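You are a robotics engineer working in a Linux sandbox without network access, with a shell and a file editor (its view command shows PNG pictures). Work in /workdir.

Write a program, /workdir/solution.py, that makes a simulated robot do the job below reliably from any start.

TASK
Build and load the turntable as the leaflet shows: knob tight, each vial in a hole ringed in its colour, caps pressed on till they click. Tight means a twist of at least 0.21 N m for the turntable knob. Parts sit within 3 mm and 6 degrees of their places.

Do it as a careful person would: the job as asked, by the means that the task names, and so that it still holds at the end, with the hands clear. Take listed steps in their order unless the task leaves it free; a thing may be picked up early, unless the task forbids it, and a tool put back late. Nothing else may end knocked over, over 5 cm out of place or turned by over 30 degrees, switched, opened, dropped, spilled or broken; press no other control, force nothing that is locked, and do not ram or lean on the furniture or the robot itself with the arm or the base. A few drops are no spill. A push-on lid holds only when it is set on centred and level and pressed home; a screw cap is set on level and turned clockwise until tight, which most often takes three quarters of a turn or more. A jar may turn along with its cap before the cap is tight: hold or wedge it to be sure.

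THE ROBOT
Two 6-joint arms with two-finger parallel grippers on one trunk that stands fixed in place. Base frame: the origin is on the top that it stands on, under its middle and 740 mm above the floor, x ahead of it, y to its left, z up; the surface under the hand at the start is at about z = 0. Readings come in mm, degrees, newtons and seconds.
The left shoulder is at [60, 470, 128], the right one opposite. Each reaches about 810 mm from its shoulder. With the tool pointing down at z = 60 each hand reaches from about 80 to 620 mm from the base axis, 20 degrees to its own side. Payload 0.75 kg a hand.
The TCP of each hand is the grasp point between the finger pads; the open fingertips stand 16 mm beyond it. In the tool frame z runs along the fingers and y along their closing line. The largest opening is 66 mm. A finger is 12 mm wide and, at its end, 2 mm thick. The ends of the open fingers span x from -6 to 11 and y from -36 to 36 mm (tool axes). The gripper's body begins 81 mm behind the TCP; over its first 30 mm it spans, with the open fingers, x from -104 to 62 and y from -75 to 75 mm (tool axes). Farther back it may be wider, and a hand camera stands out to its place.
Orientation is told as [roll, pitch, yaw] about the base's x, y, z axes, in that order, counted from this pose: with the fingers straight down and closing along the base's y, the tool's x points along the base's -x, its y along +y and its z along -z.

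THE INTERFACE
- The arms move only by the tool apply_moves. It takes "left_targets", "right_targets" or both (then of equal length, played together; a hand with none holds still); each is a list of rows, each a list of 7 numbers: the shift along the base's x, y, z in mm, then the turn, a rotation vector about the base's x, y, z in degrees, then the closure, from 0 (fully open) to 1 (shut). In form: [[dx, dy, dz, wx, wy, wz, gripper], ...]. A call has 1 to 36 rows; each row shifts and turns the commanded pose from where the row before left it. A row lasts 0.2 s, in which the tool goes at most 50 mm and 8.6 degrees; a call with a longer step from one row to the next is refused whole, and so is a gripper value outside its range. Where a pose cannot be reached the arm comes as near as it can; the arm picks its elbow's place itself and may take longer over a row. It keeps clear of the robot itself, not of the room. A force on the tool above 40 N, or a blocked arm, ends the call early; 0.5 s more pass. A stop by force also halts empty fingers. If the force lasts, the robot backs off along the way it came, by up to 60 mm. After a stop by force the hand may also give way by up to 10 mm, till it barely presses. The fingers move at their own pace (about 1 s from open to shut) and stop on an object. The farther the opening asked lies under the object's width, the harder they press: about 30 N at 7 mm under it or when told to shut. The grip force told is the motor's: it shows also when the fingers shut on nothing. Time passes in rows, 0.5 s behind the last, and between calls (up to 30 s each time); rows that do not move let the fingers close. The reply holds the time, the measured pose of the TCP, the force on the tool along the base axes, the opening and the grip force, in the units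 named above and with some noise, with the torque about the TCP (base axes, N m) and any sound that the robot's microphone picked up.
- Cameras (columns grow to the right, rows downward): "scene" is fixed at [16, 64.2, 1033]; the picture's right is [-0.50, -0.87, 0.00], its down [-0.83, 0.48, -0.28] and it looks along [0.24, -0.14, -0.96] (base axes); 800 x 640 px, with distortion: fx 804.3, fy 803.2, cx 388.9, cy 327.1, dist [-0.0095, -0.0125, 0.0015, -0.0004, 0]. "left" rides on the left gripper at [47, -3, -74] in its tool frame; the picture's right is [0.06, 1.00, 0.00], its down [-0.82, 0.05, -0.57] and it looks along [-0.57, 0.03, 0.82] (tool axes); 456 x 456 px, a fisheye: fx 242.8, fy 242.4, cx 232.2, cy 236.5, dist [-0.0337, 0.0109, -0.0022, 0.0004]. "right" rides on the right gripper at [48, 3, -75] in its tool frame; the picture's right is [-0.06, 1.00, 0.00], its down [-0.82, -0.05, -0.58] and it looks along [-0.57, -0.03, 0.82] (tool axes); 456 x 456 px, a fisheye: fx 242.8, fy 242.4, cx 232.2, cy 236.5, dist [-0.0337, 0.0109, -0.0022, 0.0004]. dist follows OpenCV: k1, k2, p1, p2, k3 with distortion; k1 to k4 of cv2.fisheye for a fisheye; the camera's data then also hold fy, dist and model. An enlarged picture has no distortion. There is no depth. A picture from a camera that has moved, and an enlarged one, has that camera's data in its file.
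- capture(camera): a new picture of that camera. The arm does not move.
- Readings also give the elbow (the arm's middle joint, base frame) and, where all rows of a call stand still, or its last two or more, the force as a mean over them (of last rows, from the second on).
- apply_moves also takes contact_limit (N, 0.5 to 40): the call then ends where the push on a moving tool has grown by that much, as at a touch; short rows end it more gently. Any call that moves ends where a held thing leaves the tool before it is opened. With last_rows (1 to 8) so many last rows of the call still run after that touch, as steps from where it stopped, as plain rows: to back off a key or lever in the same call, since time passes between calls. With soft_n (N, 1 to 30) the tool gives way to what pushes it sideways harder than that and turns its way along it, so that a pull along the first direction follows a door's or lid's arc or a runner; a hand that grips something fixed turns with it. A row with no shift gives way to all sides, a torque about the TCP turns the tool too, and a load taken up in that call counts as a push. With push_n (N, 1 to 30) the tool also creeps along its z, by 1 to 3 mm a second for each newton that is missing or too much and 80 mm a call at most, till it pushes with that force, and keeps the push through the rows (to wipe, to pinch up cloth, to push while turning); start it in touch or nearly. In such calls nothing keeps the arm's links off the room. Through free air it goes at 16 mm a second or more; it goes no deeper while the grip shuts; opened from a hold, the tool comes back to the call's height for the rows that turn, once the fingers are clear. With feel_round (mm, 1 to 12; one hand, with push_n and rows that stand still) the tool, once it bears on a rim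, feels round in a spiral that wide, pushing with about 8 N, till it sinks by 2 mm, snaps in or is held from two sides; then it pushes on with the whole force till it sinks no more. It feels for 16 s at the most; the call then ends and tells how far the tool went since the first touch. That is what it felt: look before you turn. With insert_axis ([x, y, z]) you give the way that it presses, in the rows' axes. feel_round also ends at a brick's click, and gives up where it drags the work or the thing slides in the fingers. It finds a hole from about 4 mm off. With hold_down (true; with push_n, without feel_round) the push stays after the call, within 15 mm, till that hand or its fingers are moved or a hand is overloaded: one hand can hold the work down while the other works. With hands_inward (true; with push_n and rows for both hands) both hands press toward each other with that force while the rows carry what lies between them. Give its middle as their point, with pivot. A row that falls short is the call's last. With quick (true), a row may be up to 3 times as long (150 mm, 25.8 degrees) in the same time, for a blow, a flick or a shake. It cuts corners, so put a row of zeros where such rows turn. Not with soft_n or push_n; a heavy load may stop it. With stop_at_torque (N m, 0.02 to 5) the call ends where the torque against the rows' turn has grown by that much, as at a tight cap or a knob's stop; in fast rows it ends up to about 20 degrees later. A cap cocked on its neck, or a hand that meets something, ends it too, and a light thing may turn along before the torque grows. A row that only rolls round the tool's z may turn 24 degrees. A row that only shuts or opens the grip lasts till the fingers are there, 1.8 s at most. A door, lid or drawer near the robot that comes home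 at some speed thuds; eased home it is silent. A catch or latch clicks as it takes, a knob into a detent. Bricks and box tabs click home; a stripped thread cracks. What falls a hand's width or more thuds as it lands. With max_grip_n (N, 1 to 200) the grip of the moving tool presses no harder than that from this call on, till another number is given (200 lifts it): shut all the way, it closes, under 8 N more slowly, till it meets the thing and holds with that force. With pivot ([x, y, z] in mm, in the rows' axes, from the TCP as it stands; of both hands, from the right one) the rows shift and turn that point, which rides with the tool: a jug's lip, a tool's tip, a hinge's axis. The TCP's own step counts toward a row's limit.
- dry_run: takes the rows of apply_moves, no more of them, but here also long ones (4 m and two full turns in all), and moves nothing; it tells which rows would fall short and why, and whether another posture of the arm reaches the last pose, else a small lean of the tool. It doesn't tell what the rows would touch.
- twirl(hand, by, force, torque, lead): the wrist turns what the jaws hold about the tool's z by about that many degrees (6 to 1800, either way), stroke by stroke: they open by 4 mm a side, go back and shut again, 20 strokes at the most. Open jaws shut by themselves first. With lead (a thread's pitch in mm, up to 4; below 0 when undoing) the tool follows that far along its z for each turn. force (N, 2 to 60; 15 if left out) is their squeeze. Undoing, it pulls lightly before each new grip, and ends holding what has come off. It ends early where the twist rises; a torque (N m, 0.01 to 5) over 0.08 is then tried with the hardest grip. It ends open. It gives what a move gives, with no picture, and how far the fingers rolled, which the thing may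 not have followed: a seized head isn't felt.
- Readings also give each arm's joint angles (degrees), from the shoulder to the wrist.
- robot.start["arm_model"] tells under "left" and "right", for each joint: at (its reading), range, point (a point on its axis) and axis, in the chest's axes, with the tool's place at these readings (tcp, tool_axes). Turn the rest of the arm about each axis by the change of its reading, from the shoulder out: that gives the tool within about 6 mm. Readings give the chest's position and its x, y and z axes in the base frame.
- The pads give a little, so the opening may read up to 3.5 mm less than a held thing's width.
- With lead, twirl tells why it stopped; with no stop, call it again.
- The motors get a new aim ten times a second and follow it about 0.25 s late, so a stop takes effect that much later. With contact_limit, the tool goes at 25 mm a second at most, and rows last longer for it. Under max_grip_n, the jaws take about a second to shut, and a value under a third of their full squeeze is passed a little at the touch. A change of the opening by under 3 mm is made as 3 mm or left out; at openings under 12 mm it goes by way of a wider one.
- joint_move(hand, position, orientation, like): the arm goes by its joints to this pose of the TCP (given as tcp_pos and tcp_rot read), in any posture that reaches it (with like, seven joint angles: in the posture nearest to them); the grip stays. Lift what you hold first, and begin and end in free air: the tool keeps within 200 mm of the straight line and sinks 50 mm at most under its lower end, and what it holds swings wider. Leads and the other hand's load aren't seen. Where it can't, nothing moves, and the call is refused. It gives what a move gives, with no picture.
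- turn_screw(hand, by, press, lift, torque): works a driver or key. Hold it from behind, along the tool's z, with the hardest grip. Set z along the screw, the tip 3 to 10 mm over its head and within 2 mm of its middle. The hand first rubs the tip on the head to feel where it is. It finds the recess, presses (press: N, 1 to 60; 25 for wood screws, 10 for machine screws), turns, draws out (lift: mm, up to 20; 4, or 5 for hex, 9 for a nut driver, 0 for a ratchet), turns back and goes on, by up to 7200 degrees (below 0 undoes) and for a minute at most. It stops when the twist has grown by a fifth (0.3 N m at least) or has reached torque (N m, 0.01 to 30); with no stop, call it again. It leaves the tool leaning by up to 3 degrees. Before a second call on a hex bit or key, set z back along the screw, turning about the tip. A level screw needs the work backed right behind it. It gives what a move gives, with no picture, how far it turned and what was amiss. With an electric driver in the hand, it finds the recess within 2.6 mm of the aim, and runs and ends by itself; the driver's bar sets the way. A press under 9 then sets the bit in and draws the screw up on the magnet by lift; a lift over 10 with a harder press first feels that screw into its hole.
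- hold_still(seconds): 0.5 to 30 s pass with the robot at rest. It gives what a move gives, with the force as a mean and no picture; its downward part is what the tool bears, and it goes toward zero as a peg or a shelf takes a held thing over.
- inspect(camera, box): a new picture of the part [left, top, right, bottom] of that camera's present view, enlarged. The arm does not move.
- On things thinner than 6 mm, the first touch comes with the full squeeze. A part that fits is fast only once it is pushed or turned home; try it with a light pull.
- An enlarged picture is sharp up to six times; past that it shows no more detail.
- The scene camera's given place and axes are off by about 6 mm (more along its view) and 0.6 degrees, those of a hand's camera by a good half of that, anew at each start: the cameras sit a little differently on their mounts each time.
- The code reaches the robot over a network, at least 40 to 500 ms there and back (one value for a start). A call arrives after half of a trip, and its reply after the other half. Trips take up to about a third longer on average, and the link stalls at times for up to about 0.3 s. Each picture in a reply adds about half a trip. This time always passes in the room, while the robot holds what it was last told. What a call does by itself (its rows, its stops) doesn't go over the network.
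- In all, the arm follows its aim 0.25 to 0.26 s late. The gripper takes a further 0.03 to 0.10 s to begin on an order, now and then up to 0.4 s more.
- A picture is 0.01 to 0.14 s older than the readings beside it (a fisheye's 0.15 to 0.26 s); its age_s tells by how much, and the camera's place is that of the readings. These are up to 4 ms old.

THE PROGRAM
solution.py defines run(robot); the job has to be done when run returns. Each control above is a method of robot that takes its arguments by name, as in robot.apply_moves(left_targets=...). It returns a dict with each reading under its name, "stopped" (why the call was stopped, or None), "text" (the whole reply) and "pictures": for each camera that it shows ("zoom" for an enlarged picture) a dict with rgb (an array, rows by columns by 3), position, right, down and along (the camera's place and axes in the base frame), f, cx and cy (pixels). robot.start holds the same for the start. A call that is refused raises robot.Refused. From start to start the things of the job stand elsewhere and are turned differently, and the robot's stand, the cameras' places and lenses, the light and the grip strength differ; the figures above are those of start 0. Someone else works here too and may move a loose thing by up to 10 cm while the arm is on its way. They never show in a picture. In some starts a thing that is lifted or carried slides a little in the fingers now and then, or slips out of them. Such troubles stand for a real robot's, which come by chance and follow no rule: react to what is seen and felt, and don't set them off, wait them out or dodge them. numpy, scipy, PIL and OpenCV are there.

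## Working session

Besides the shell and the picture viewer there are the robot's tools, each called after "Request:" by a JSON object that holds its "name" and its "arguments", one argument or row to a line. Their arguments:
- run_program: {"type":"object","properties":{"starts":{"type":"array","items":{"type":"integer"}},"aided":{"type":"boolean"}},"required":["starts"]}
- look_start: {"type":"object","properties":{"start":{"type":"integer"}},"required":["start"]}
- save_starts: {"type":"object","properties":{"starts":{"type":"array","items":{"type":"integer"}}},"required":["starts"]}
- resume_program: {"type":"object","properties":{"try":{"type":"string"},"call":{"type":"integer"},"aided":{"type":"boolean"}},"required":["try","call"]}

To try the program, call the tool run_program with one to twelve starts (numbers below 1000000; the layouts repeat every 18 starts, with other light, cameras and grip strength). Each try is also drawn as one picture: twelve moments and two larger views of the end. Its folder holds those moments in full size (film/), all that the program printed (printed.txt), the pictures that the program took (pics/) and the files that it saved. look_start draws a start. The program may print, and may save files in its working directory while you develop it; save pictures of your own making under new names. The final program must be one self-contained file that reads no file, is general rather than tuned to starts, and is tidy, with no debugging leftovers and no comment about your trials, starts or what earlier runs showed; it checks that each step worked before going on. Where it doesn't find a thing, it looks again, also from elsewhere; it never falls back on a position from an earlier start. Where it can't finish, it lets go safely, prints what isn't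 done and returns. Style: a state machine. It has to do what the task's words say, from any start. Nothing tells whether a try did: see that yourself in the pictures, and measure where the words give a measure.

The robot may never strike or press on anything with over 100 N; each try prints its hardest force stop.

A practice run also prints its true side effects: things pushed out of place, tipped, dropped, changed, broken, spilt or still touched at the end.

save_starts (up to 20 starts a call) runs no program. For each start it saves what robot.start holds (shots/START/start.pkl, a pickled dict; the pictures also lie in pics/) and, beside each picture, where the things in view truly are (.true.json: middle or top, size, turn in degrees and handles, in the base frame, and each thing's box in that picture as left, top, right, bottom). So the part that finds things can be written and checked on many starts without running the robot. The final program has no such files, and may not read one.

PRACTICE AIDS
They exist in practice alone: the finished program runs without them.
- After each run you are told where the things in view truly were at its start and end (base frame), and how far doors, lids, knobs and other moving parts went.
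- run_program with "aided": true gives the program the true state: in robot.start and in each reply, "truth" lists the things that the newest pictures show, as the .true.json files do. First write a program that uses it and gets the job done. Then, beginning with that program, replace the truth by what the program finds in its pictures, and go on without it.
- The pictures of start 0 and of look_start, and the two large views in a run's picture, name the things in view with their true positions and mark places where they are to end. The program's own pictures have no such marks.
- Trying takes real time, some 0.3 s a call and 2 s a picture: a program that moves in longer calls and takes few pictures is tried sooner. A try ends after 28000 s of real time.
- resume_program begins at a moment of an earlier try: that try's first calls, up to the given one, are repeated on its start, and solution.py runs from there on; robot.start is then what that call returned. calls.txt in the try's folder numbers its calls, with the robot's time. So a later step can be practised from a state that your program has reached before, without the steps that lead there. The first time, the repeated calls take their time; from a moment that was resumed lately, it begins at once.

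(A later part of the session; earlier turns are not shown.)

```bash
cd /workdir; cat src/i_job.py
```

```text
# ---------------------------------------------------------------- the job, state by state

# Views that calibrate an arm: the hand's roll and lean in degrees, and its distance from the disc.
CALIBRATION_VIEWS = ((0, 0, 150), (70, 0, 130), (-70, 15, 130), (20, -19, 140), (-20, 27, 130),
                     (110, 10, 170), (-40, 0, 170), (40, 27, 170))
# Sweeps over the table for a part that is missing: the hand's roll in degrees, and its distance.
SEARCHES = ((60, 150), (-70, 150), (140, 130))
# The pushes on a cap, in newtons, round by round.
PUSHES = ((17, 22), (18, 24), (22, 30))
ASKEW = 2.2                             # a cap this far off its hole sits on a vial that leans by some 5 degrees
MOST_STEPS = 500
STROKE = 138 * DEG                      # the wrist turns the knob from minus this angle to plus
TIGHT = .26                             # N m as read: the 0.21 asked for, and the wrist's own friction


class Job(Hands):
    """The state machine.  Each state does one step, checks it, and returns the next state.

    find_discs -> calibrate -> survey -> choose
    choose -> fetch -> place -> choose                                  a spacer, the plate, a vial
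                       place -> turn_knob <-> check_knob -> fill        the knob
                       place -> check_cap <-> press_cap, then fill      a cap
    choose -> straighten -> choose                                      a vial leans in its hole
    choose -> search -> choose                                          a part is missing
    choose -> (relay ->) salvage -> put_aside -> choose                 a part has fallen, or is hard to get at
    choose -> resume -> check_seat, check_knob or check_cap             a part is in its place, but not fast
    choose -> review -> finish                                          nothing is left to do
    A Trouble in any state leads to recover, and from there to choose or finish.
    """

    def __init__(self, robot):
        super().__init__(robot)
        self.slot = self.part = self.plan = self.spot = self.pose = None
        self.searches = self.troubles = self.rounds = self.reviews = 0
        self.twisted = 0.0

    def find_discs(self):
        """Find the base, the leaflet and the plate roughly: in the scene picture, or else with a hand's camera."""
        world, view = self.world, self.scene()
        self.spot_discs(view, [300, 50], 300, 1)
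        self.scout('base')
        if world.base is None:
            return self.finish
        world.leaflet = search_leaflet(view, world.base.p)
        if world.leaflet is None:
            view = self.look_at(self.nearest(world.base.p), world.base.p, 240)
            world.leaflet = (view and search_leaflet(view, world.base.p)) or Pose(world.base.p + [DISC_R + 30, 0, 0])
        self.scout('plate')
        return self.calibrate if world.colours else self.finish

    def calibrate(self):
        """View a disc from several sides with each hand, to learn where the fingers and cameras truly are."""
        world, calibration, rough = self.world, self.calibration, self.world.base.p
        for arm in self.arms[::-1]:
            near, far = sorted(('base', 'plate'), key=lambda name: norm(self.disc(name).p - arm.chain.shoulder))
            for view in CALIBRATION_VIEWS:
                if calibration.count(arm) < 5:
                    self.sight(arm, near, *view)
            if near == 'plate':
                self.sight(arm, far, 0, 27, 130)
        world.base = calibration.discs.get('base', world.base)
        if norm(world.base.p - rough) < 30:
            world.leaflet = world.leaflet.shifted(world.base.p - rough)
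        plate, = world.of_kind('plate')
        plate.pose = calibration.discs.get('plate', plate.pose)
        dbg('cal', [(calibration.count(a), np.degrees(a.offsets)) for a in self.arms])
        return self.survey

    def survey(self):
        """Map the leaflet, the rack and all loose parts."""
        self.sight_leaflet()
        self.sweep(TABLE)
        self.world.lay_out()
        dbg('found', {k: len(self.world.of_kind(k)) for k in NEEDED})
        return self.choose

    def choose(self):
        """Pick the next place to fill, a part for it, and the way to take that."""
        world = self.world
        self.slot = slot = world.next_slot()
        if slot is None:
            return self.review
        if slot.doubtful:
            return self.straighten
        if slot.begun:
            return self.resume
        if world.lacking() and self.searches <= len(SEARCHES):
            return self.search
        self.searches *= bool(world.lacking())
        seat, self.spot = world.seat(slot), None
        for part in world.parts:
            ways = part.posture != UPRIGHT and salvage_plans(world, self.arms, part)
            if ways and (part.kind == slot.kind or part.failures < 3 and ways[0].cost < BRUSH + 10):
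                self.part, self.plan = part, ways[part.failures // 2 * 3 % len(ways)]
                dbg('== salvage', self.part.kind, self.part.posture, '->', self.plan.posture, self.plan.arm.side, self.plan.width, np.arccos(-self.plan.hand.R[2, 2]) / DEG, self.plan.cost, self.part.pose.p)
                return self.salvage
        ready = [part for part in world.of_kind(slot.kind) if part.posture == UPRIGHT and not part.propped]
        for part in sorted(ready, key=lambda part: norm(part.pose.p - seat.p) + 500 * (part.failures - part.likeness)):
            ways = plans(world, self.arms, part, seat, slot)
            if ways:
                self.part, self.plan = part, ways[part.failures % len(ways)]
                dbg('==', slot.name, self.plan.arm.side, np.arccos(-self.plan.hand.R[2, 2]) / DEG, self.plan.cost, self.part.pose.p)
                return self.fetch
        return self.relay

    def search(self):
        """Look for missing parts: first round where one was last seen, then all over the table."""
        world = self.world
        dbg('search', self.searches, world.lacking(), world.last_seen)
        if 'plate' in world.lacking():
            self.scout('plate')
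        if self.searches:
            roll, distance = SEARCHES[self.searches - 1]
            self.sweep(TABLE, roll * DEG, distance, lambda: not world.lacking())
        elif world.last_seen is not None:
            self.sweep(TABLE[norm(TABLE - world.last_seen) < 150], enough=lambda: not world.lacking())
        self.searches += 1
        return self.choose

    def relay(self):
        """No one grasp brings a part to its place: move it to where a second one does, or move what is in its way."""
        world, slot = self.world, self.slot
        seat, wanted = world.seat(slot), world.of_kind(slot.kind)
        neighbours = [part for part in world.parts if part.kind != 'plate' and part not in wanted
                      and any(norm(part.pose.p - other.pose.p) < 45 for other in wanted)]
        for part in (part for part in wanted + neighbours if part.posture == UPRIGHT):
            only_clearing = part.kind != slot.kind or part.propped
            for spot in world.free_spots(part.kind, (part.pose.p + 2 * seat.p) / 3, part)[:60:3]:
                spot = spot @ Pose(R=rot_z(part.pose.yaw))
                ways = plans(world, self.arms, part, spot)
                if ways and (only_clearing or plans(world, self.arms, Part(part.kind, spot), seat, slot)):
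                    self.part, self.plan, self.spot = part, ways[0], spot
                    dbg('== relay', slot.name, part.kind, self.plan.arm.side, self.plan.cost, part.pose.p, spot.p)
                    return self.salvage
        for part in wanted + neighbours if slot.kind != 'plate' else ():
            ways = salvage_plans(world, self.arms, part)
            if ways:
                self.part, self.plan = part, ways[part.failures % len(ways)]
                return self.salvage
        slot.failures += PATIENCE // 2
        raise Trouble(f'no part for the {slot.name} is to be had')

    def salvage(self):
        """Take a part that is to be put down elsewhere on the table."""
        self.part.failures += 1
        self.take(self.plan, self.part)
        return self.put_aside

    def fetch(self):
        """Take the part for the next place."""
        slot, arm = self.slot, self.plan.arm
        if slot.kind == 'plate' or slot.kind == 'spacer' and self.watcher is not arm:
            self.overview(arm, self.world.base.R @ self.plan.hand.R if slot.kind == 'plate' else arm.tool.R)
        self.part.failures += 1
        for hand in self.arms:
            hand.clicked = False
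        self.take(self.plan, self.part)
        return self.place

    def place(self):
        """Put the held part in its place; a cap only loosely, the knob only onto the end of the spindle."""
        slot, self.rounds = self.slot, 0
        slot.clicked = False
        self.bring(slot)
        for _ in range(4):
            self.offer(slot)
            foot = self.set_down(slot, 4 if slot.kind in ('knob', 'cap') else 7)
            if slot.kind == 'knob':
                if norm(foot[:2]) < (1.6 if foot[2] < 9.3 else 1.0):
                    self.held, slot.begun = None, True
                    return self.turn_knob
                continue
            deep_enough = 5.0 if slot.kind == 'cap' else 3.5
            if foot[2] > deep_enough:
                foot = self.bear(slot, 8, .8, feel_round=3)
            if foot[2] < deep_enough:
                slot.begun, slot.filled = slot.kind == 'cap', slot.kind != 'cap'
                self.let_go(22 if slot.begun else HOVER)
                return self.check_cap if slot.begun else self.choose
        slot.doubtful = slot.kind == 'cap'
        raise Trouble(f'the {slot.name} does not go in')

    def straighten(self):
        """Stand the vial under a cap's place upright, with two pinches crosswise to each other."""
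        vial, plan = self.world.vial_at(self.slot), None
        self.slot.doubtful = False
        for _ in range(2):
            ways = stances(self.world, self.arms, vial, 26, unlike=plan)
            if not ways:
                raise Trouble(f'no hand gets at the {vial.name}')
            plan = ways[0]
            dbg('== straighten', plan.arm.side, plan.cost, plan.hand.R[:, 1], np.arccos(-plan.hand.R[2, 2]) / DEG)
            self.pinch(plan, vial)
        return self.choose

    def resume(self):
        """Go back to a part that is in its place but not yet fast, or that may have dropped into it."""
        slot, clicked = self.slot, any(arm.clicked for arm in self.arms)
        ways = stances(self.world, self.arms, slot)
        if not ways:
            raise Trouble(f'no hand gets at the {slot.name}')
        plan = ways[slot.failures % min(len(ways), 3)]
        plan.arm.closure, plan.arm.clicked, self.rounds, self.twisted = 1 - 44 / FULL_GAP, clicked, 0, 0.0
        self.overview(plan.arm, self.world.base.R @ plan.hand.R)
        self.travel(plan.arm, (self.world.seat(slot) @ plan.hand).raised(22))
        return dict(cap=self.check_cap, knob=self.check_knob).get(slot.kind, self.check_seat)

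    def check_seat(self):
        """A spacer or a vial that slipped out over its place may have dropped right into it."""
        self.slot.begun = False
        pose = self.seen_in_place(self.active, self.slot)
        return self.fill if pose and self.world.seat(self.slot).inv(pose.p)[2] < 3.5 else self.choose

    def inspect(self):
        """Look at the cap or the knob that is being made fast; it must still be there."""
        self.pose = self.seen_in_place(self.active, self.slot)
        if self.pose is None:
            self.slot.begun = self.slot.failures % 3 < 2
            raise Trouble(f'the {self.slot.name} is not in its place')
        return self.world.seat(self.slot).inv(self.pose.p)[2]

    def fill(self):
        self.slot.begun, self.slot.filled = False, True
        return self.choose

    def check_cap(self):
        """A cap is on once it has been pressed and heard to take, and its vial stands upright."""
        slot = self.slot
        slot.clicked |= self.rounds > 0 and self.active.clicked
        self.inspect()
        if self.leaning(slot, self.pose) > ASKEW + 2 * (not slot.clicked) + .15 * slot.failures:
            slot.doubtful = True
            raise Trouble(f'the {self.world.vial_at(slot).name} leans')
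        if slot.clicked:
            return self.fill
        if self.rounds == len(PUSHES):
            slot.failures += PATIENCE // 2
            raise Trouble('the cap does not click')
        return self.press_cap

    def press_cap(self):
        """Press the middle of the cap with the shut fingertips."""
        arm, top = self.active, self.pose.levelled(CAP_SEAT + HEIGHT['cap'])
        axes = arm.tool.R
        lowest = [2.75 - 5 * np.clip(axes[2, 0] / .15, -1, 1), 0, TIP]
        arm.grip(0)
        self.land(arm, Pose(lowest), Pose(top.raised(2).p, axes), 1.0)
        dbg('press', 4, arm.tool(lowest) - top.p, arm.force, arm.heard, arm.stopped)
        for push in PUSHES[self.rounds]:
            arm.press(push, arm.rest(10), touching=True)
            dbg('press', push, arm.tool(lowest) - top.p, arm.force, arm.heard, arm.stopped)
            if arm.clicked or norm((arm.tool(lowest) - top.p)[:2]) > 5:
                break
        self.rounds += 1
        arm.relax()
        self.rise(arm, 25)
        arm.grip(44)
        return self.check_cap

    def turn_knob(self):
        """One stroke of the wrist; where that runs into resistance low on the spindle, tighten."""
        arm = self.active
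        seated = self.rounds and self.world.seat(self.slot).inv(self.pose.p)[2] < 3.5
        arm.relax(.6 * DEG)
        runs_free = arm.roll(STROKE, stop_at_torque=.15)
        dbg('stroke', arm.torque[2], arm.gap, self.world.seat(self.slot).inv(arm.tool.p), arm.stopped)
        self.twisted = self.twist(arm) if seated and not runs_free else 0.0
        arm.relax()
        arm.grip(44)
        if arm.q[5] * arm.chain.clockwise > STROKE / 2:
            arm.roll(-STROKE)
        return self.check_knob

    def check_knob(self):
        """The knob is done when it is seated and tight; else take a new grip on it."""
        arm, height = self.active, self.inspect()
        if self.twisted > TIGHT and height < 2:
            self.rise(arm)
            return self.fill
        self.rounds += 1
        if self.rounds > 16:
            self.slot.failures += PATIENCE // 2
            raise Trouble('the knob does not get tight')
        yaw = np.arctan2(-arm.tool.R[0, 1], arm.tool.R[1, 1])
        tool = Pose(self.world.seat(self.slot)([0, 0, max(height, 0) + 22]), tool_axes(yaw, 0))
        if norm((arm.tool.p - tool.p) * [1, 1, .4]) > 1.3:
            self.settle(arm, tool, 1.2)
        arm.grip(0)
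        return self.turn_knob

    def twist(self, arm):
        """Turn the knob on slowly, pressing the turntable onto the table so that it stays: the highest twist."""
        highest, level = 0, arm.tool.p[2]
        for _ in range(10):
            rows = arm.rest(2) + [[0.0, 0.0, 0.0, *map(float, arm.reading.R[:, 2] * .6), arm.closure]] * 5 + arm.rest(2)
            arm.press(14, rows, touching=True)
            dbg('twist %.2f' % arm.torque[2], arm.stopped, arm.heard, self.world.seat(self.slot).inv(arm.tool.p), arm.gap)
            if arm.tool.p[2] < level - 3:       # the pads slide down toward the hub, which would feel tight
                break
            highest = max(highest, arm.torque[2])
            if highest > TIGHT + .08 or highest > max(.15, arm.torque[2] + .06):
                break
        return highest

    def put_aside(self):
        """Put the held part down on a free spot of the table."""
        held = self.held
        spots = [self.spot] if self.spot else self.world.free_spots(held.kind, held.place.p)[:90:3]
        self.spot = None
        costs = np.array([self.spin_costs(spot) + index / 10 for index, spot in enumerate(spots)])
        if np.isinf(costs.min(initial=np.inf)):
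            raise Trouble(f'there is no room to put the {held.kind} down')
        index, spin = np.unravel_index(costs.argmin(), costs.shape)
        self.stand(spots[index] @ spun(spin))
        return self.choose

    def recover(self):
        """After a trouble: get the hand clear, put down what it holds, and choose anew."""
        world, slot, arm, held = self.world, self.slot, self.active, self.held
        self.troubles += 1
        if slot:
            slot.failures += 1
        if held and not self.holds(arm, held.width):
            slot.begun = held.kind == slot.kind != 'plate' and norm(self.foot(slot)[:2]) < 10
            world.last_seen, world.phantoms, self.held, self.searches = flat(held.place.p), [], None, 0
        if not self.held:
            arm.grip(min(FULL_GAP, arm.gap + 12))
        self.rise(arm)
        if self.troubles > 4 * PATIENCE:
            return self.finish
        if self.held:
            return self.put_aside
        return self.choose if world.slots else self.find_discs

    def review(self):
        """Look the finished work over; go back to the knob or a cap that is not right in its place."""
        arm, self.reviews = self.active, self.reviews + 1
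        slots = [slot for slot in self.world.slots if slot.filled and slot.kind in ('knob', 'cap')]
        if not slots or self.reviews > 2:
            return self.finish
        arm.closure = 0.0
        self.overview(arm, tool_axes(arm.heading(self.world.base.p), 0))
        for slot in slots:
            pose = self.seen_in_place(arm, slot)
            if pose is None or self.leaning(slot, pose) > ASKEW + .5:
                slot.begun, slot.filled = True, False
        return self.finish if all(slot.filled for slot in slots) else self.choose

    def finish(self):
        """Set down whatever is still held, and take both hands away."""
        if self.held:
            self.active.press(3, self.active.rest(30))
            self.let_go()
        for arm in self.arms:
            self.park(arm)

    def work(self, state):
        for steps_left in range(MOST_STEPS, 0, -1):
            state = state if steps_left > 2 else self.finish
            dbg('state', state.__name__, self)
            try:
                state = state()
            except (Trouble, self.robot.Refused, ArithmeticError, LookupError, ValueError, cv2.error) as trouble:
                print(f'{state.__name__}: {trouble}')
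                dbg('TROUBLE', trouble, self.active.stopped, self.active.heard, '' if isinstance(trouble, Trouble) else _tb.format_exc())
                state = self.recover
            if state is None:
                break
        undone = [slot.name for slot in self.world.slots if not slot.filled] if self.world.slots else ['everything']
        print('Not done: ' + ', '.join(undone) if undone else 'The turntable is built and loaded.')


def run(robot):
    job = Job(robot)
    job.work(job.find_discs)
```

```bash
cd /workdir; cat src/a_head.py src/e_world.py
```

```text
"""Build and load the turntable as the leaflet shows.

Order of work: three spacers on the pins, the hole plate (arrow over arrow), the
knob, six vials in the rings of their colour, six caps.  Lengths are in mm and
angles in radians, in the base frame, unless a name says otherwise.
"""
import itertools
import re
from copy import copy
from dataclasses import dataclass
from functools import cached_property

import cv2
import numpy as np
from scipy.spatial.transform import Rotation

DEG = np.pi / 180
EYE = np.eye(3)
UP = EYE[2]
DOWN = np.diag([-1.0, 1.0, -1.0])       # tool axes with the fingers straight down

# The parts, each in its own frame: origin under its middle, x toward its red arrow.
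DISC_R = 82.0
BASE_TOP, PIN_TOP, SPINDLE_TOP = 24.0, 48.0, 69.0
PIN_CIRCLE, PIN_ANGLES = 34.0, (70 * DEG, 180 * DEG, 290 * DEG)
PLATE_SEAT, PLATE_THICK, HUB_TOP = 40.0, 4.0, 18.0
HOLE_CIRCLE, HOLE_R, RING_R = 62.0, 11.05, 16.1
CAP_SEAT, GROOVE = 60.7, 9.5
LEAFLET_SLOPE, LEAFLET_HALF, LEAFLET_TOP = 60 * DEG, 213.0, 265.0
VIALS = ('blue', 'green', 'orange')
RADIUS = dict(spacer=7.0, knob=15.5, cap=10.0, plate=15.5, **dict.fromkeys(VIALS, 10.25))
HEIGHT = dict(spacer=16.0, knob=16.0, cap=12.7, plate=HUB_TOP, **dict.fromkeys(VIALS, 45.0))

UPRIGHT, LYING, INVERTED = range(3)     # how a part rests, in quarter turns

# A colour is told by a weighted sum of red, green and blue; hues are in degrees.
TINT = dict(blue=(-.7, -.3, 1), green=(-.6, 1, -.4), orange=(1, 0, -1), spacer=(.6, .4, -1),
            knob=(-1, .5, .5), red=(1, -.5, -.5), light=(.33, .34, .33), dark=(-.33, -.34, -.33),
            plain=(0, 0, 0))
HUES = dict(red=(-20, 13), orange=(13, 34), spacer=(34, 62), green=(100, 160), knob=(160, 197),
            blue=(197, 240))

TIP = 16.0                              # the fingertips stand this far beyond the TCP
FULL_GAP = 66.0


# ---------------------------------------------------------------- geometry

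def rot(vector):
    return cv2.Rodrigues(np.asarray(vector, float))[0]


def rot_vector(matrix):
    return Rotation.from_matrix(matrix).as_rotvec()


def rot_z(angle):
    return rot(UP * angle)


def nearest_rotation(matrix):
    u, _, vt = np.linalg.svd(matrix)
    return u @ vt


def wrap(angle):
    return (angle + np.pi) % (2 * np.pi) - np.pi


def norm(vector):
    return np.linalg.norm(vector, axis=-1)


def polar(radius, angle, z=0.0):
    return np.stack(np.broadcast_arrays(radius * np.cos(angle), radius * np.sin(angle), z), -1)


def around(count):
    return np.arange(count) * 2 * np.pi / count


def flat(vector, z=0.0):
    return np.array([vector[0], vector[1], z], float)


def swing(source, target):
    """The smallest rotation that turns one unit vector onto another."""
    axis = np.cross(source, target)
    return rot(axis / (norm(axis) + 1e-12) * np.arctan2(norm(axis), source @ target))


class Pose:
    """A place p and axes R.  `a @ b` chains poses, `a(points)` maps points."""

    def __init__(self, p=(0, 0, 0), R=EYE):
        self.p, self.R = np.array(p, float), np.array(R, float)

    def __matmul__(self, other):
        return Pose(self(other.p), self.R @ other.R)

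    def __call__(self, points):
        return np.asarray(points, float) @ self.R.T + self.p

    @property
    def inv(self):
        return Pose(-self.p @ self.R, self.R.T)

    @property
    def yaw(self):
        return np.arctan2(self.R[1, 0] - self.R[0, 1], self.R[0, 0] + self.R[1, 1])

    @property
    def tilt(self):
        return np.arccos(np.clip(self.R[2, 2], -1, 1))

    def shifted(self, shift):
        return Pose(self.p + shift, self.R)

    def raised(self, height):
        return self.shifted(UP * height)

    def levelled(self, z):
        return Pose(flat(self.p, z), rot_z(self.yaw))


def middle_height(kind, posture):
    return RADIUS[kind] if posture == LYING else HEIGHT[kind] / 2


def resting(kind, posture):
    """A part's pose over the spot under its middle; on its side, its top points along x."""
    axes = rot([0, posture * np.pi / 2, 0])
    return Pose(UP * middle_height(kind, posture) - axes[:, 2] * HEIGHT[kind] / 2, axes)


def pin_place(index):
    return polar(PIN_CIRCLE, PIN_ANGLES[index], BASE_TOP)


def hole_place(index):
    return polar(HOLE_CIRCLE, index * np.pi / 4, PLATE_THICK)


# ---------------------------------------------------------------- what is where

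NEEDED = dict(spacer=3, plate=1, knob=1, cap=6, **dict.fromkeys(VIALS, 2))
CERTAIN = 2.0                           # the likeness of a part that was examined closely
PATIENCE = 9                            # troubles with one place, after which it is given up
TABLE = np.array([[x, y, 0.0] for x in range(-30, 650, 50) for y in range(-560, 420, 50) if x < 480 or y < 250])
BORDER, CLUTTER_TOP = 385.0, 125.0      # so far left of the leaflet's middle, a neighbour's things begin
WALL = 210.0                            # and so far behind its lower edge, the wall
MAST_FOOT, MAST_AXIS, MAST_R = np.array([0, 0, 66.0]), np.array([-.317, 0, .948]), 33.0       # the robot's trunk

# Balls that cover the hand, in the tool frame: x, y, z, radius (a finger's y counts from its pad).
FINGER_BALLS = np.array([[-1, 1, 15, 1.2], [7, 1, 15, 1.2], [-3, 2, 7, 2], [8, 2, 7, 2], [-5, 3.5, -3, 3.5],
                         [9, 3.5, -3, 3.5], [-9, 6, -18, 6], [11, 6, -18, 6], [-13, 10, -38, 10],
                         [17, 10, -38, 10], [-15, 11, -58, 12], [18, 11, -58, 12]], float)
BODY_BALLS = np.array([[x, y, -95, 17] for x in (-16, 16) for y in (-62, -30, 0, 30, 62)]
                      + [[50, 0, -82, 16], [-55, 0, -122, 26], [-82, 0, -118, 30], [0, 0, -140, 42],
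                         [0, 0, -200, 42]], float)


@dataclass(eq=False)
class Part:
    kind: str
    pose: Pose              # of the spot under its middle
    likeness: float = 1.0
    posture: int = UPRIGHT
    failures: int = 0

    def __post_init__(self):
        if self.kind != 'plate' and self.posture != LYING:
            self.pose = Pose(self.pose.p)

    @property
    def middle(self):
        return self.pose(UP * middle_height(self.kind, self.posture))

    @property
    def propped(self):
        """Whether the part is the plate, and rests on something else than the table."""
        return self.kind == 'plate' and (self.pose.p[2] > 3 or self.pose.tilt > 2.5 * DEG)

    def posts(self):
        """Upright cylinders that cover the part: x, y, radius, top."""
        radius, height, (x, y, z) = RADIUS[self.kind], HEIGHT[self.kind], self.pose.p
        if self.posture == LYING:
            points = self.pose(np.linspace(-1, 1, 4)[:, None] * [max(0, height / 2 - .7 * radius), 0, 0])
            return [[x, y, 1.1 * radius, z + 2 * radius] for x, y, _ in points]
        rim = z + PLATE_THICK + DISC_R * np.sin(self.pose.tilt)
        return [[x, y, radius, z + height]] + [[x, y, DISC_R, rim]] * (self.kind == 'plate')


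@dataclass(eq=False)
class Slot:
    """A place on the turntable: what belongs there, and where, in the turntable's frame."""
    kind: str
    place: np.ndarray
    name: str
    begun: bool = False     # the part is there, but not yet fast
    filled: bool = False
    clicked: bool = False   # a cap that was pressed, and was heard to take
    doubtful: bool = False  # the vial under a cap may lean
    failures: int = 0

    @property
    def given_up(self):
        return self.failures >= PATIENCE


def part_balls(kind, posture):
    """Balls that cover a part, in the frame of the spot under it."""
    if kind == 'plate':
        return np.c_[np.vstack([polar(DISC_R - 4, around(24), 4), polar(45, around(12), 4)]), np.full(36, 4)]
    return np.c_[body(kind, resting(kind, posture), 4, HEIGHT[kind] - 4, RADIUS[kind] - 4)[::2], np.full(16, 4)]


def hand_balls(gap):
    fingers = [(FINGER_BALLS + [0, gap / 2, 0, 0]) * [1, side, 1, 1] for side in (-1, 1)]
    return np.vstack(fingers + [BODY_BALLS])


class World:
    """Where things were last seen, and how far a hand is from them."""

    def __init__(self, shoulders):
        self.base = self.leaflet = self.colours = self.last_seen = None
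        self.leaflet_doubt = 15.0
        self.parts, self.slots, self.wood = [], [], set()
        self.phantoms = []      # parts that seemed to be there, but that the fingers did not find
        self.fixed = [[0, 0, 44, 70]]
        for x, y, _ in shoulders:
            self.fixed += [[x, y, 105, 14], [x, y, 66, 160]]

    def of_kind(self, kind):
        return [part for part in self.parts if part.kind == kind]

    def seat(self, slot):
        return self.base @ Pose(slot.place)

    def lay_out(self):
        """List the turntable's places in the order of the leaflet."""
        holes = [(index + 1, colour, hole_place(index)) for index, colour in enumerate(self.colours) if colour]
        self.slots = [Slot('spacer', pin_place(index), f'spacer {index + 1}') for index in range(3)]
        self.slots += [Slot('plate', UP * PLATE_SEAT, 'hole plate'), Slot('knob', UP * (PLATE_SEAT + HUB_TOP), 'knob')]
        self.slots += [Slot(colour, flat(place, BASE_TOP), f'vial in hole {number}') for number, colour, place in holes]
        self.slots += [Slot('cap', flat(place, CAP_SEAT), f'cap in hole {number}') for number, _, place in holes]

    def has(self, kind):
        return any(slot.filled and slot.kind == kind for slot in self.slots)

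    def vial_at(self, slot):
        """The place of the vial in the same hole as a place; None where that is not in a hole."""
        return next((s for s in self.slots if s.kind in VIALS and norm((s.place - slot.place)[:2]) < 1), None)

    def next_slot(self):
        """The next place to fill.  Only a vial or a cap that was given up may be passed over."""
        for slot in self.slots:
            if slot.filled or (slot.kind == 'cap' and not self.vial_at(slot).filled):
                continue
            if not slot.given_up:
                return slot
            if not self.vial_at(slot):
                break
        return None

    def lacking(self):
        """The kinds of which fewer loose parts are known than are still needed."""
        return [kind for kind in NEEDED if len(self.of_kind(kind))
                < sum(slot.kind == kind and not (slot.begun or slot.filled or slot.given_up) for slot in self.slots)]

    def off_limits(self, point, eye=None):
        """Whether a point is the neighbour's, or lies under the leaflet, or behind it as seen from an eye."""
        if self.leaflet is None:
            return False
        line = self.leaflet.inv(np.linspace(point, point if eye is None else eye, 40))
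        return line[0, 0] > WALL - 20 or line[0, 1] > BORDER - 15 or self.leaflet_gap(line).min() < 0

    def leaflet_gap(self, points):
        """How far points (in the leaflet's frame) are from the leaflet, or from the neighbour's."""
        depth, across, z = np.moveaxis(points, -1, 0)
        beside = np.minimum(np.abs(across) - LEAFLET_HALF, BORDER - across)
        before = z * np.cos(LEAFLET_SLOPE + DEG) - depth * np.sin(LEAFLET_SLOPE + DEG)
        return np.max([beside, before, z - LEAFLET_TOP], axis=0) - self.leaflet_doubt

    def level(self, point, margin=0.0):
        """The height of the table or the disc that is under a point."""
        discs = [(self.base, PLATE_SEAT + PLATE_THICK if self.has('plate') else BASE_TOP)]
        discs += [(part.pose, PLATE_THICK) for part in self.of_kind('plate')]
        return max([top for disc, top in discs if disc and norm((point - disc.p)[:2]) < DISC_R + margin], default=0.0)

    def on_disc(self, point):
        return self.level(point, 5) > 0

    def note(self, kind, pose, likeness):
        """Enter a part that was seen, or bring its entry up to date."""
        for part in self.of_kind(kind):
            if norm(part.pose.p - pose.p) < 2 * RADIUS[kind] + 4:
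                if likeness > part.likeness - .15:
                    part.pose, part.likeness = pose, max(likeness, part.likeness)
                return
        self.parts.append(Part(kind, pose, likeness))

    def lose(self, part):
        self.parts = [other for other in self.parts if other is not part]
        self.last_seen = flat(part.pose.p)

    def free_spots(self, kind, near, without=None):
        """Places on the table with room for a part and the fingers, the nearest to a point first."""
        grid = np.array([[x, y, 0.0] for x in range(130, 460, 25) for y in range(-420, 330, 25)])
        posts = self.posts(without)
        room = (norm(grid[:, None, :2] - posts[:, :2]) - posts[:, 2]).min(1)
        if self.leaflet is not None:
            local = self.leaflet.inv(grid)
            room = np.min([room, -local[:, 0], BORDER - 30 - local[:, 1]], axis=0)
        grid = grid[room > (DISC_R + 12 if kind == 'plate' else RADIUS[kind] + 35)]
        return [Pose(point) for point in grid[norm(grid - flat(near)).argsort()]]

    def posts(self, without=None):
        """Everything but the leaflet as upright cylinders (x, y, radius, top), leaving out a part or slot."""
        posts = self.fixed + [[x, y, 9, 24] for x, y in self.wood]
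        posts += [post for part in self.parts if part is not without for post in part.posts()]
        if self.base is None:
            return np.array(posts, float)
        x, y, _ = self.base.p
        if not isinstance(without, Slot):
            posts.append([x, y, DISC_R, PLATE_SEAT + PLATE_THICK if self.has('plate') else BASE_TOP])
        elif without.kind in ('plate', 'knob'):
            return np.array(posts, float)
        posts += [[x, y, 8, 40], [x, y, 4, SPINDLE_TOP]]
        for slot in self.slots:
            x, y, z = self.seat(slot).p
            if isinstance(without, Slot) and norm((slot.place - without.place)[:2]) < 1:
                continue
            if slot.kind == 'spacer':
                posts.append([x, y, 3, PIN_TOP])
            if slot.filled or slot.begun:
                posts.append([x, y, RADIUS[slot.kind], z + HEIGHT[slot.kind]])
        return np.array(posts, float)

    def posts_round(self, part):
        """The posts that may be in the way of a hand that takes a part: not those that it rests on."""
        posts = self.posts(part)
        return posts[posts[:, 3] > part.pose.p[2]]

    def clearance(self, tools, balls, posts):
        """For each tool pose, the smallest gap between the balls and anything but the table."""
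        points = np.array([tool(balls[:, :3]) for tool in tools])
        middle = points.reshape(-1, 3).mean(0)
        posts = posts[norm(posts[:, :2] - middle[:2]) - posts[:, 2] < norm(points - middle).max() + 80]
        side = norm(points[..., None, :2] - posts[:, :2]) - posts[:, 2]
        above = points[..., None, 2] - posts[:, 3]
        gaps = np.where((side > 0) & (above > 0), np.hypot(side, above), np.maximum(side, above))
        gaps = np.minimum(gaps.min(2, initial=80), norm(np.cross(points - MAST_FOOT, MAST_AXIS)) - MAST_R)
        if self.leaflet is not None:
            local = self.leaflet.inv(points)
            clutter = np.maximum(BORDER - local[..., 1], local[..., 2] - CLUTTER_TOP)
            gaps = np.min([gaps, self.leaflet_gap(local), clutter, self.leaflet.p[0] + WALL - points[..., 0]], axis=0)
        return (gaps - balls[:, 3]).min(1)
```

```bash
cd /workdir; cat src/h_skills.py
```

```text
# ---------------------------------------------------------------- taking and putting

# Height above the table at which the foot of a part first meets what guides it.
ENTRY = dict(spacer=PIN_TOP, plate=SPINDLE_TOP, knob=SPINDLE_TOP, cap=BASE_TOP + 45,
             **dict.fromkeys(VIALS, PLATE_SEAT + PLATE_THICK))
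ABOVE_ALL = 90.0                        # a part carried this high passes over the loaded turntable
TOUCH = 11.0                            # N; a push that has grown by this much is a contact


@dataclass
class Held:
    arm: Arm
    kind: str
    pose: Pose          # of the spot that is to be under the part, in the tool frame
    width: float        # between the fingers
    posture: int        # in which it is to be put down
    spin: int = 0       # how it is to stand turned in its place
    refusals: int = 0   # spots on the table where it could not be stood

    @property
    def place(self):
        return self.arm.tool @ self.pose


class Hands(Cell):
    """What the hands do with the parts."""

    def __init__(self, robot):
        super().__init__(robot)
        self.watcher = None     # the arm that last had a view of the whole turntable

    def shape(self, kind):
        return plate_shape(self.world.colours) if kind == 'plate' else SHAPES[kind]

    def locate(self, arm, part):
        """The exact pose of a loose part near where it was last seen, or None."""
        view = arm.look()
        self.note(view)
        if part.kind == 'plate':
            spread = [9, 9, 9, 5, 5, 3] if part.propped else [9, 9, 1.5, .5, .5, 3]
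            fit = fit_shape(view, self.shape('plate'), part.pose, spread, 5)
            dbg('locate plate', fit.pose.p - part.pose.p, fit.share, fit.count)
            return fit.pose if fit.share > .7 else None
        poses = [pose for pose, _ in search_parts(view, part.kind) if norm(pose.p - part.pose.p) < 16]
        if poses and part.posture == UPRIGHT and part.kind != 'knob':       # a knob looks much the same upside down
            close = arm.zoom(view, poses[0]([0, 0, HEIGHT[part.kind] / 2]), 70)
            fit = fit_shape(close, SHAPES[part.kind], poses[0], [3, 3, .8, .3, .3, .01], 1.5)
            dbg('locate', part.kind, fit.pose.p - poses[0].p, fit.share, fit.count)
            if fit.share > .68:
                return Pose(fit.pose.p)
        seen = self.examine(arm, view, part.kind, part.middle)
        if seen is None:
            return None
        if part.kind == 'spacer' and seen.pose.R[:, 0] @ part.pose.R[:, 0] < 0:
            seen.pose = seen.pose @ spun(12)
        if seen.posture != part.posture or abs(wrap(seen.pose.yaw - part.pose.yaw)) > 20 * DEG:
            part.pose, part.likeness, part.posture = seen.pose, seen.likeness, seen.posture
            raise Trouble(f'the {part.kind} lies otherwise than it seemed to')
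        return seen.pose

    def approach(self, arm, tool):
        """Move gently along a line.  A stop may come from the joints' friction; only one that repeats is a touch."""
        for _ in range(4):
            before = arm.tool.p
            if arm.follow(arm.line(tool), stride=6, rest=5, contact_limit=TOUCH):
                return True
            dbg('touch', arm.tool.p - tool.p, arm.force)
            if norm(arm.tool.p - before) < 1 and norm(arm.tool.p - tool.p) > 3:
                break
        return norm(arm.tool.p - tool.p) < 3

    def settle(self, arm, tool, tolerance):
        """Bring the finger pads to a tool pose; False if something is in the way."""
        for attempt in range(6):
            if not self.approach(arm, tool):
                return False
            error = arm.tool([0, 0, 10]) - tool([0, 0, 10])
            dbg('settle', error)
            if norm(error * [1, 1, .6]) < tolerance + .15 * attempt:
                break
        return True

    def holds(self, arm, width):
        return -5 < arm.gap - width < 2.5

    def take(self, plan, part):
        world, arm, kind = self.world, plan.arm, part.kind
        arm.closure = 0.0
        self.travel(arm, (part.pose @ plan.hand).raised(HOVER))
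        pose = self.locate(arm, part)
        if pose is None:
            world.lose(part)
            raise Trouble(f'the {kind} is not where it was')
        part.pose = pose if part.propped else pose.levelled(part.pose.p[2])
        tool = pose @ plan.hand
        if np.isinf(plan.rate(world, pose, world.posts_round(part), HOVER - 15)):
            raise Trouble(f'no room for the hand at the {kind}')
        arm.closure = 1 - (plan.width + plan.play) / FULL_GAP
        arm.follow([arm.joints(tool.raised(HOVER - 12))])
        if not (self.approach(arm, tool.raised(5)) and self.settle(arm, tool, 1.1)):
            raise Trouble(f'the hand did not get down to the {kind}')
        arm.grip(0)
        dbg('gripped', arm.gap, arm.squeeze)
        if not self.holds(arm, plan.width):
            if arm.gap < 5:
                world.lose(part)
                world.phantoms.append(part)
            raise Trouble(f'the fingers missed the {kind}')
        hold = plan.hand.inv @ plan.after
        if part.posture == UPRIGHT:
            hold = arm.tool.inv @ pose
            hold = Pose(hold.p, swing(hold.R[:, 2], hold.R[:, 2] * [1, 0, 1] / norm(hold.R[::2, 2])) @ hold.R)
            hold.p[1] -= hold([0, 0, GRIP_HEIGHT[kind]])[1]
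        self.held = Held(arm, kind, hold, plan.width, plan.posture)
        world.parts.remove(part)
        arm.follow(arm.line(arm.tool.raised(HOVER)), stride=20, rest=4)
        self.check_hold()

    def check_hold(self):
        if not self.holds(self.held.arm, self.held.width):
            raise Trouble(f'the {self.held.kind} slipped out of the fingers')

    def measure_hold(self, wide):
        """Bring the held part's pose in the hand up to date, as it may have slid."""
        held, arm = self.held, self.held.arm
        guess = held.place
        view = wide if held.kind == 'plate' else arm.zoom(wide, guess([0, 0, HEIGHT[held.kind] / 2]), 60)
        across = arm.tool.R[:, 1]
        axes = np.c_[np.cross(across, guess.R[:, 2]), across, guess.R[:, 2]]
        spread = [2, .7, 2, 1, 5, 2 if held.kind == 'plate' else .01]
        fit = fit_shape(view, self.shape(held.kind), guess, spread, 2.5, axes)
        dbg('hold', (fit.pose.p - guess.p) @ axes, rot_vector(fit.pose.R @ guess.R.T) @ axes / DEG, fit.share, fit.count)
        if fit.share > .5:
            held.pose = arm.tool.inv @ fit.pose

    def track(self, view, reach):
        """Bring the turntable's pose up to date, from the base's rim or the mounted plate; False if it is not there."""
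        world, view = self.world, self.mask(view)
        lift = Pose(UP * PLATE_SEAT * world.has('plate'))
        shape = plate_shape(world.colours, mounted=True) if world.has('plate') else base_shape
        guess = world.base if reach < 3 else world.base.levelled(0)
        fit = fit_shape(view, shape, guess @ lift, [6, 6, 1.2, .35, .35, 3], reach)
        dbg('turntable', (fit.pose @ lift.inv).p - world.base.p, rot_vector(fit.pose.R @ world.base.R.T) / DEG, fit.share, fit.count)
        if fit.share < (.6 if fit.count > 50 else .75) or fit.count < 30:
            return False
        world.base = fit.pose @ lift.inv
        return True

    def overview(self, arm, axes):
        """Look at the whole turntable, the hand turned about as it will be for the work; find it anew if need be."""
        world = self.world
        lean = np.arcsin(axes[:, 2] @ np.cross(axes[:, 1], UP))
        roll = wrap(np.arctan2(-axes[0, 1], axes[1, 1]) - arm.heading(world.base.p))
        top = PLATE_SEAT if world.has('plate') else BASE_TOP
        for distance, turn in ((125, 0), (125, 0), (220, 0), (125, 1), (260, -1), (125, -1)):
            view = self.look_at(arm, flat(world.base.p, top), distance, roll=roll + turn, lean=lean)
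            if view is None:
                continue
            if distance < 200 and self.track(view, 5):
                self.watcher = arm
                return
            if world.has('plate'):
                fit, _ = search_plate(view, world.base.p, 160, 1, PLATE_SEAT, world.colours) or (None, None)
            else:
                fit = search_base(view, world.base.p, 160, 1)
            dbg('search turntable', fit and fit.pose.p)
            if fit:
                world.base = fit.pose.levelled(0)
        raise Trouble('the turntable is not to be seen')

    def base_is_under(self, view):
        """Whether the dark base shows through the holes of the held plate where it should, and only there."""
        place = self.held.place
        points = place(np.vstack([hole_place(index) + polar(r, around(12)) for index in range(8) for r in (3, 7)]))
        pixels = view.pixel(points[view.shows(points)])
        radius = norm((view.ground(pixels, BASE_TOP) - self.world.base.p)[:, :2])
        dark = view.sample(pixels).max(1) < .55 * view.level
        inside, outside = dark[(radius > 45) & (radius < 76)], dark[radius > 95]
        dbg('under', inside.sum(), len(inside), outside.sum(), len(outside))
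        return (~inside).sum() <= .3 * len(inside) and outside.sum() <= .3 * len(outside)

    def land(self, arm, hold, goal, tolerance):
        """Bring a pose in the tool frame down through a goal.  The shoulder alone does that, as joints stick."""
        ideal = arm.joints(goal @ hold.inv)
        sink = np.eye(6)[1] / -arm.chain.jacobian(ideal, goal.p)[2, 1]
        for attempt in range(10):
            q, height = arm.q, arm.tool(hold.p)[2] - goal.p[2]
            for _ in range(2):
                q = q + sink * ((arm.pose(q) @ hold).p[2] - goal.p[2])
            landing = arm.pose(q) @ hold
            miss, turn = (goal.p - landing.p)[:2], norm(rot_vector(goal.R @ landing.R.T))
            dbg('align', miss, turn / DEG, height)
            if norm(miss) < tolerance + .06 * attempt and turn < 1.3 * DEG and height < 7:
                break
            if turn > 1.3 * DEG or norm(miss) > 3 or height < 1:
                target = ideal - 8 * sink
            else:
                target = arm.q + sink * (height - 4.5) * (height >= 7)
                wrist = arm.chain.jacobian(q, landing.p)[:2, 3:5]
                step = np.linalg.solve(wrist, miss)
                target[3:5] += np.where(norm(wrist.T) * np.abs(step) > .22, step, 0)
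            arm.follow([target], rest=5)
        arm.follow([q + 3 * sink], stride=3, contact_limit=TOUCH + 3)

    def spin_costs(self, goal, slot=None):
        """The cost of putting the held part down, for each turn of the goal; for a fallen one, with the next grasp."""
        world, held, posts = self.world, self.held, self.world.posts(slot)
        costs = spins(world, held.arm, goal, held.pose.inv, held.width + LOOSE, posts, LEAVE)
        if slot and slot.kind == 'plate':
            costs[1:] = np.inf
        if held.posture != UPRIGHT and np.isfinite(costs.min()):
            costs += np.min([spins(world, held.arm, goal, hand, 2 * RADIUS[held.kind] + OPEN, posts, HOVER)
                             for hand in turning_grasps(held.kind, held.posture)], axis=0)
        return costs

    def entry(self, slot):
        """The pose in which the held part begins to be guided into its place."""
        return (self.world.seat(slot) @ spun(self.held.spin)).raised(ENTRY[slot.kind] - slot.place[2])

    def carry(self, pose):
        """Carry the held part to a pose: the view from there."""
        arm = self.held.arm
        self.travel(arm, within_reach(arm, pose @ self.held.pose.inv))
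        self.check_hold()
        return arm.look()

    def bring(self, slot):
        """Carry the held part to above all that stands on the turntable, and see that this is still there."""
        held = self.held
        for overviews in range(3):
            costs = self.spin_costs(self.world.seat(slot), slot)
            if np.isinf(costs.min()):
                raise Trouble(f'the hand cannot bring the {slot.name} to its place')
            held.spin = costs.argmin()
            view = self.carry(self.entry(slot).raised(ABOVE_ALL - ENTRY[slot.kind]))
            if self.base_is_under(view) if slot.kind == 'plate' else self.track(view, 5) or overviews == 2:
                return
            if slot.kind == 'plate':
                raise Trouble('the base is not under the plate')
            self.overview(held.arm, held.arm.tool.R)

    def offer(self, slot):
        """Hold the part just over its place, and measure both."""
        view = self.carry(self.entry(slot).raised(15))
        self.measure_hold(view)
        if slot.kind != 'plate' and not any(self.track(view, reach) for reach in (2, 6)):
            self.bring(slot)
            self.carry(self.entry(slot).raised(15))

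    def foot(self, slot):
        """Where the held part stands, counted from its place."""
        return self.world.seat(slot).inv(self.held.place.p)

    def set_down(self, slot, push):
        """Lower the held part into its place until it bears on something: where its foot is then."""
        arm = self.held.arm
        self.land(arm, self.held.pose, self.entry(slot), .4)
        dbg('entry', self.foot(slot), arm.stopped, arm.force)
        self.check_hold()
        return self.bear(slot, push, 1.6 + (ENTRY[slot.kind] - slot.place[2]) / 15)

    def bear(self, slot, push, seconds, **options):
        arm = self.held.arm
        arm.press(push, arm.rest(round(5 * seconds)), **options)
        dbg('bear', push, self.foot(slot), arm.stopped, arm.force, arm.heard)
        self.check_hold()
        return self.foot(slot)

    def stand(self, spot):
        """Put the held part down on the table."""
        held, arm = self.held, self.held.arm
        view = self.carry(spot.raised(30))
        if held.posture == UPRIGHT:
            self.measure_hold(view)
        self.approach(arm, spot.raised(4) @ held.pose.inv)
        arm.press(4, arm.rest(8))
        self.check_hold()
        place = held.place
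        dbg('stood', place.p - spot.p, place.tilt / DEG)
        if place.p[2] > 5 and held.refusals < 2:
            held.refusals += 1
            self.world.fixed.append([*spot.p[:2], 15, place.p[2]])
            raise Trouble(f'something is in the way of the {held.kind}')
        self.let_go()
        self.world.parts.append(Part(held.kind, place.levelled(0), CERTAIN, held.posture))

    def rise(self, arm, height=HOVER):
        arm.follow(arm.line(within_reach(arm, arm.tool.raised(height))), stride=15, rest=4)

    def let_go(self, height=HOVER):
        held, self.held = self.held, None
        held.arm.grip(held.width + LOOSE)
        self.rise(held.arm, height)

    def pinch(self, plan, slot):
        """Shut the fingers lightly on a part in its place and open them again, which rights it in that direction."""
        arm, tool = plan.arm, self.world.seat(slot) @ plan.hand
        arm.closure = 1 - (plan.width + plan.play) / FULL_GAP
        self.overview(arm, tool.R)
        tool = self.world.seat(slot) @ plan.hand
        self.travel(arm, tool.raised(LEAVE))
        if not (self.approach(arm, tool.raised(7)) and self.settle(arm, tool.raised(2), .8)):
            raise Trouble(f'the hand did not get down to the {slot.name}')
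        arm.grip(plan.width - 4)
        dbg('pinched', arm.gap, arm.squeeze, arm.force, arm.heard)
        arm.grip(plan.width + plan.play)
        self.rise(arm, LEAVE)

    def seen_in_place(self, arm, slot):
        """The pose of a part at its place, too high or on a leaning vial though it may be; None if it is not there."""
        wide = arm.look()
        self.track(wide, 2.9)
        above, spread = (4, [.3, .3, 5]) if slot.kind == 'knob' else (1, [1.5, 1.5, 1.5])
        guess = self.world.seat(slot).raised(above)
        close = arm.zoom(wide, guess([0, 0, 10]), 60)
        fit = fit_shape(close, SHAPES[slot.kind], guess, spread + [.3, .3, .01], 3.5)
        if slot.kind == 'cap' and fit.share < .8:
            pivot = self.world.base @ Pose(flat(slot.place, PLATE_SEAT))
            guesses = [pivot @ Pose(R=rot(lean)) @ pivot.inv @ guess for lean in polar(10 * DEG, around(8))]
            fits = [fit_shape(close, cap_shape, leaning, spread + [2, 2, .01], 3.5) for leaning in guesses]
            fit = max([fit] + [other for other in fits if other.share > .7], key=lambda other: other.share)
        if slot.clicked:        # the cap's height is known, which tells its place more sharply
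            top = fit.pose(UP * HEIGHT['cap'])
            fit.pose = fit.pose.shifted(close.ground(close.pixel(top), guess.p[2] - above + HEIGHT['cap']) - top)
        dbg('in place', self.world.seat(slot).inv(fit.pose.p), fit.share, fit.count, self.leaning(slot, fit.pose))
        return fit.pose if fit.share > .5 else None

    def leaning(self, slot, pose):
        """How far the top of a part is off to the side of its place."""
        return norm(self.world.seat(slot).inv(pose([0, 0, HEIGHT[slot.kind]]))[:2])
```

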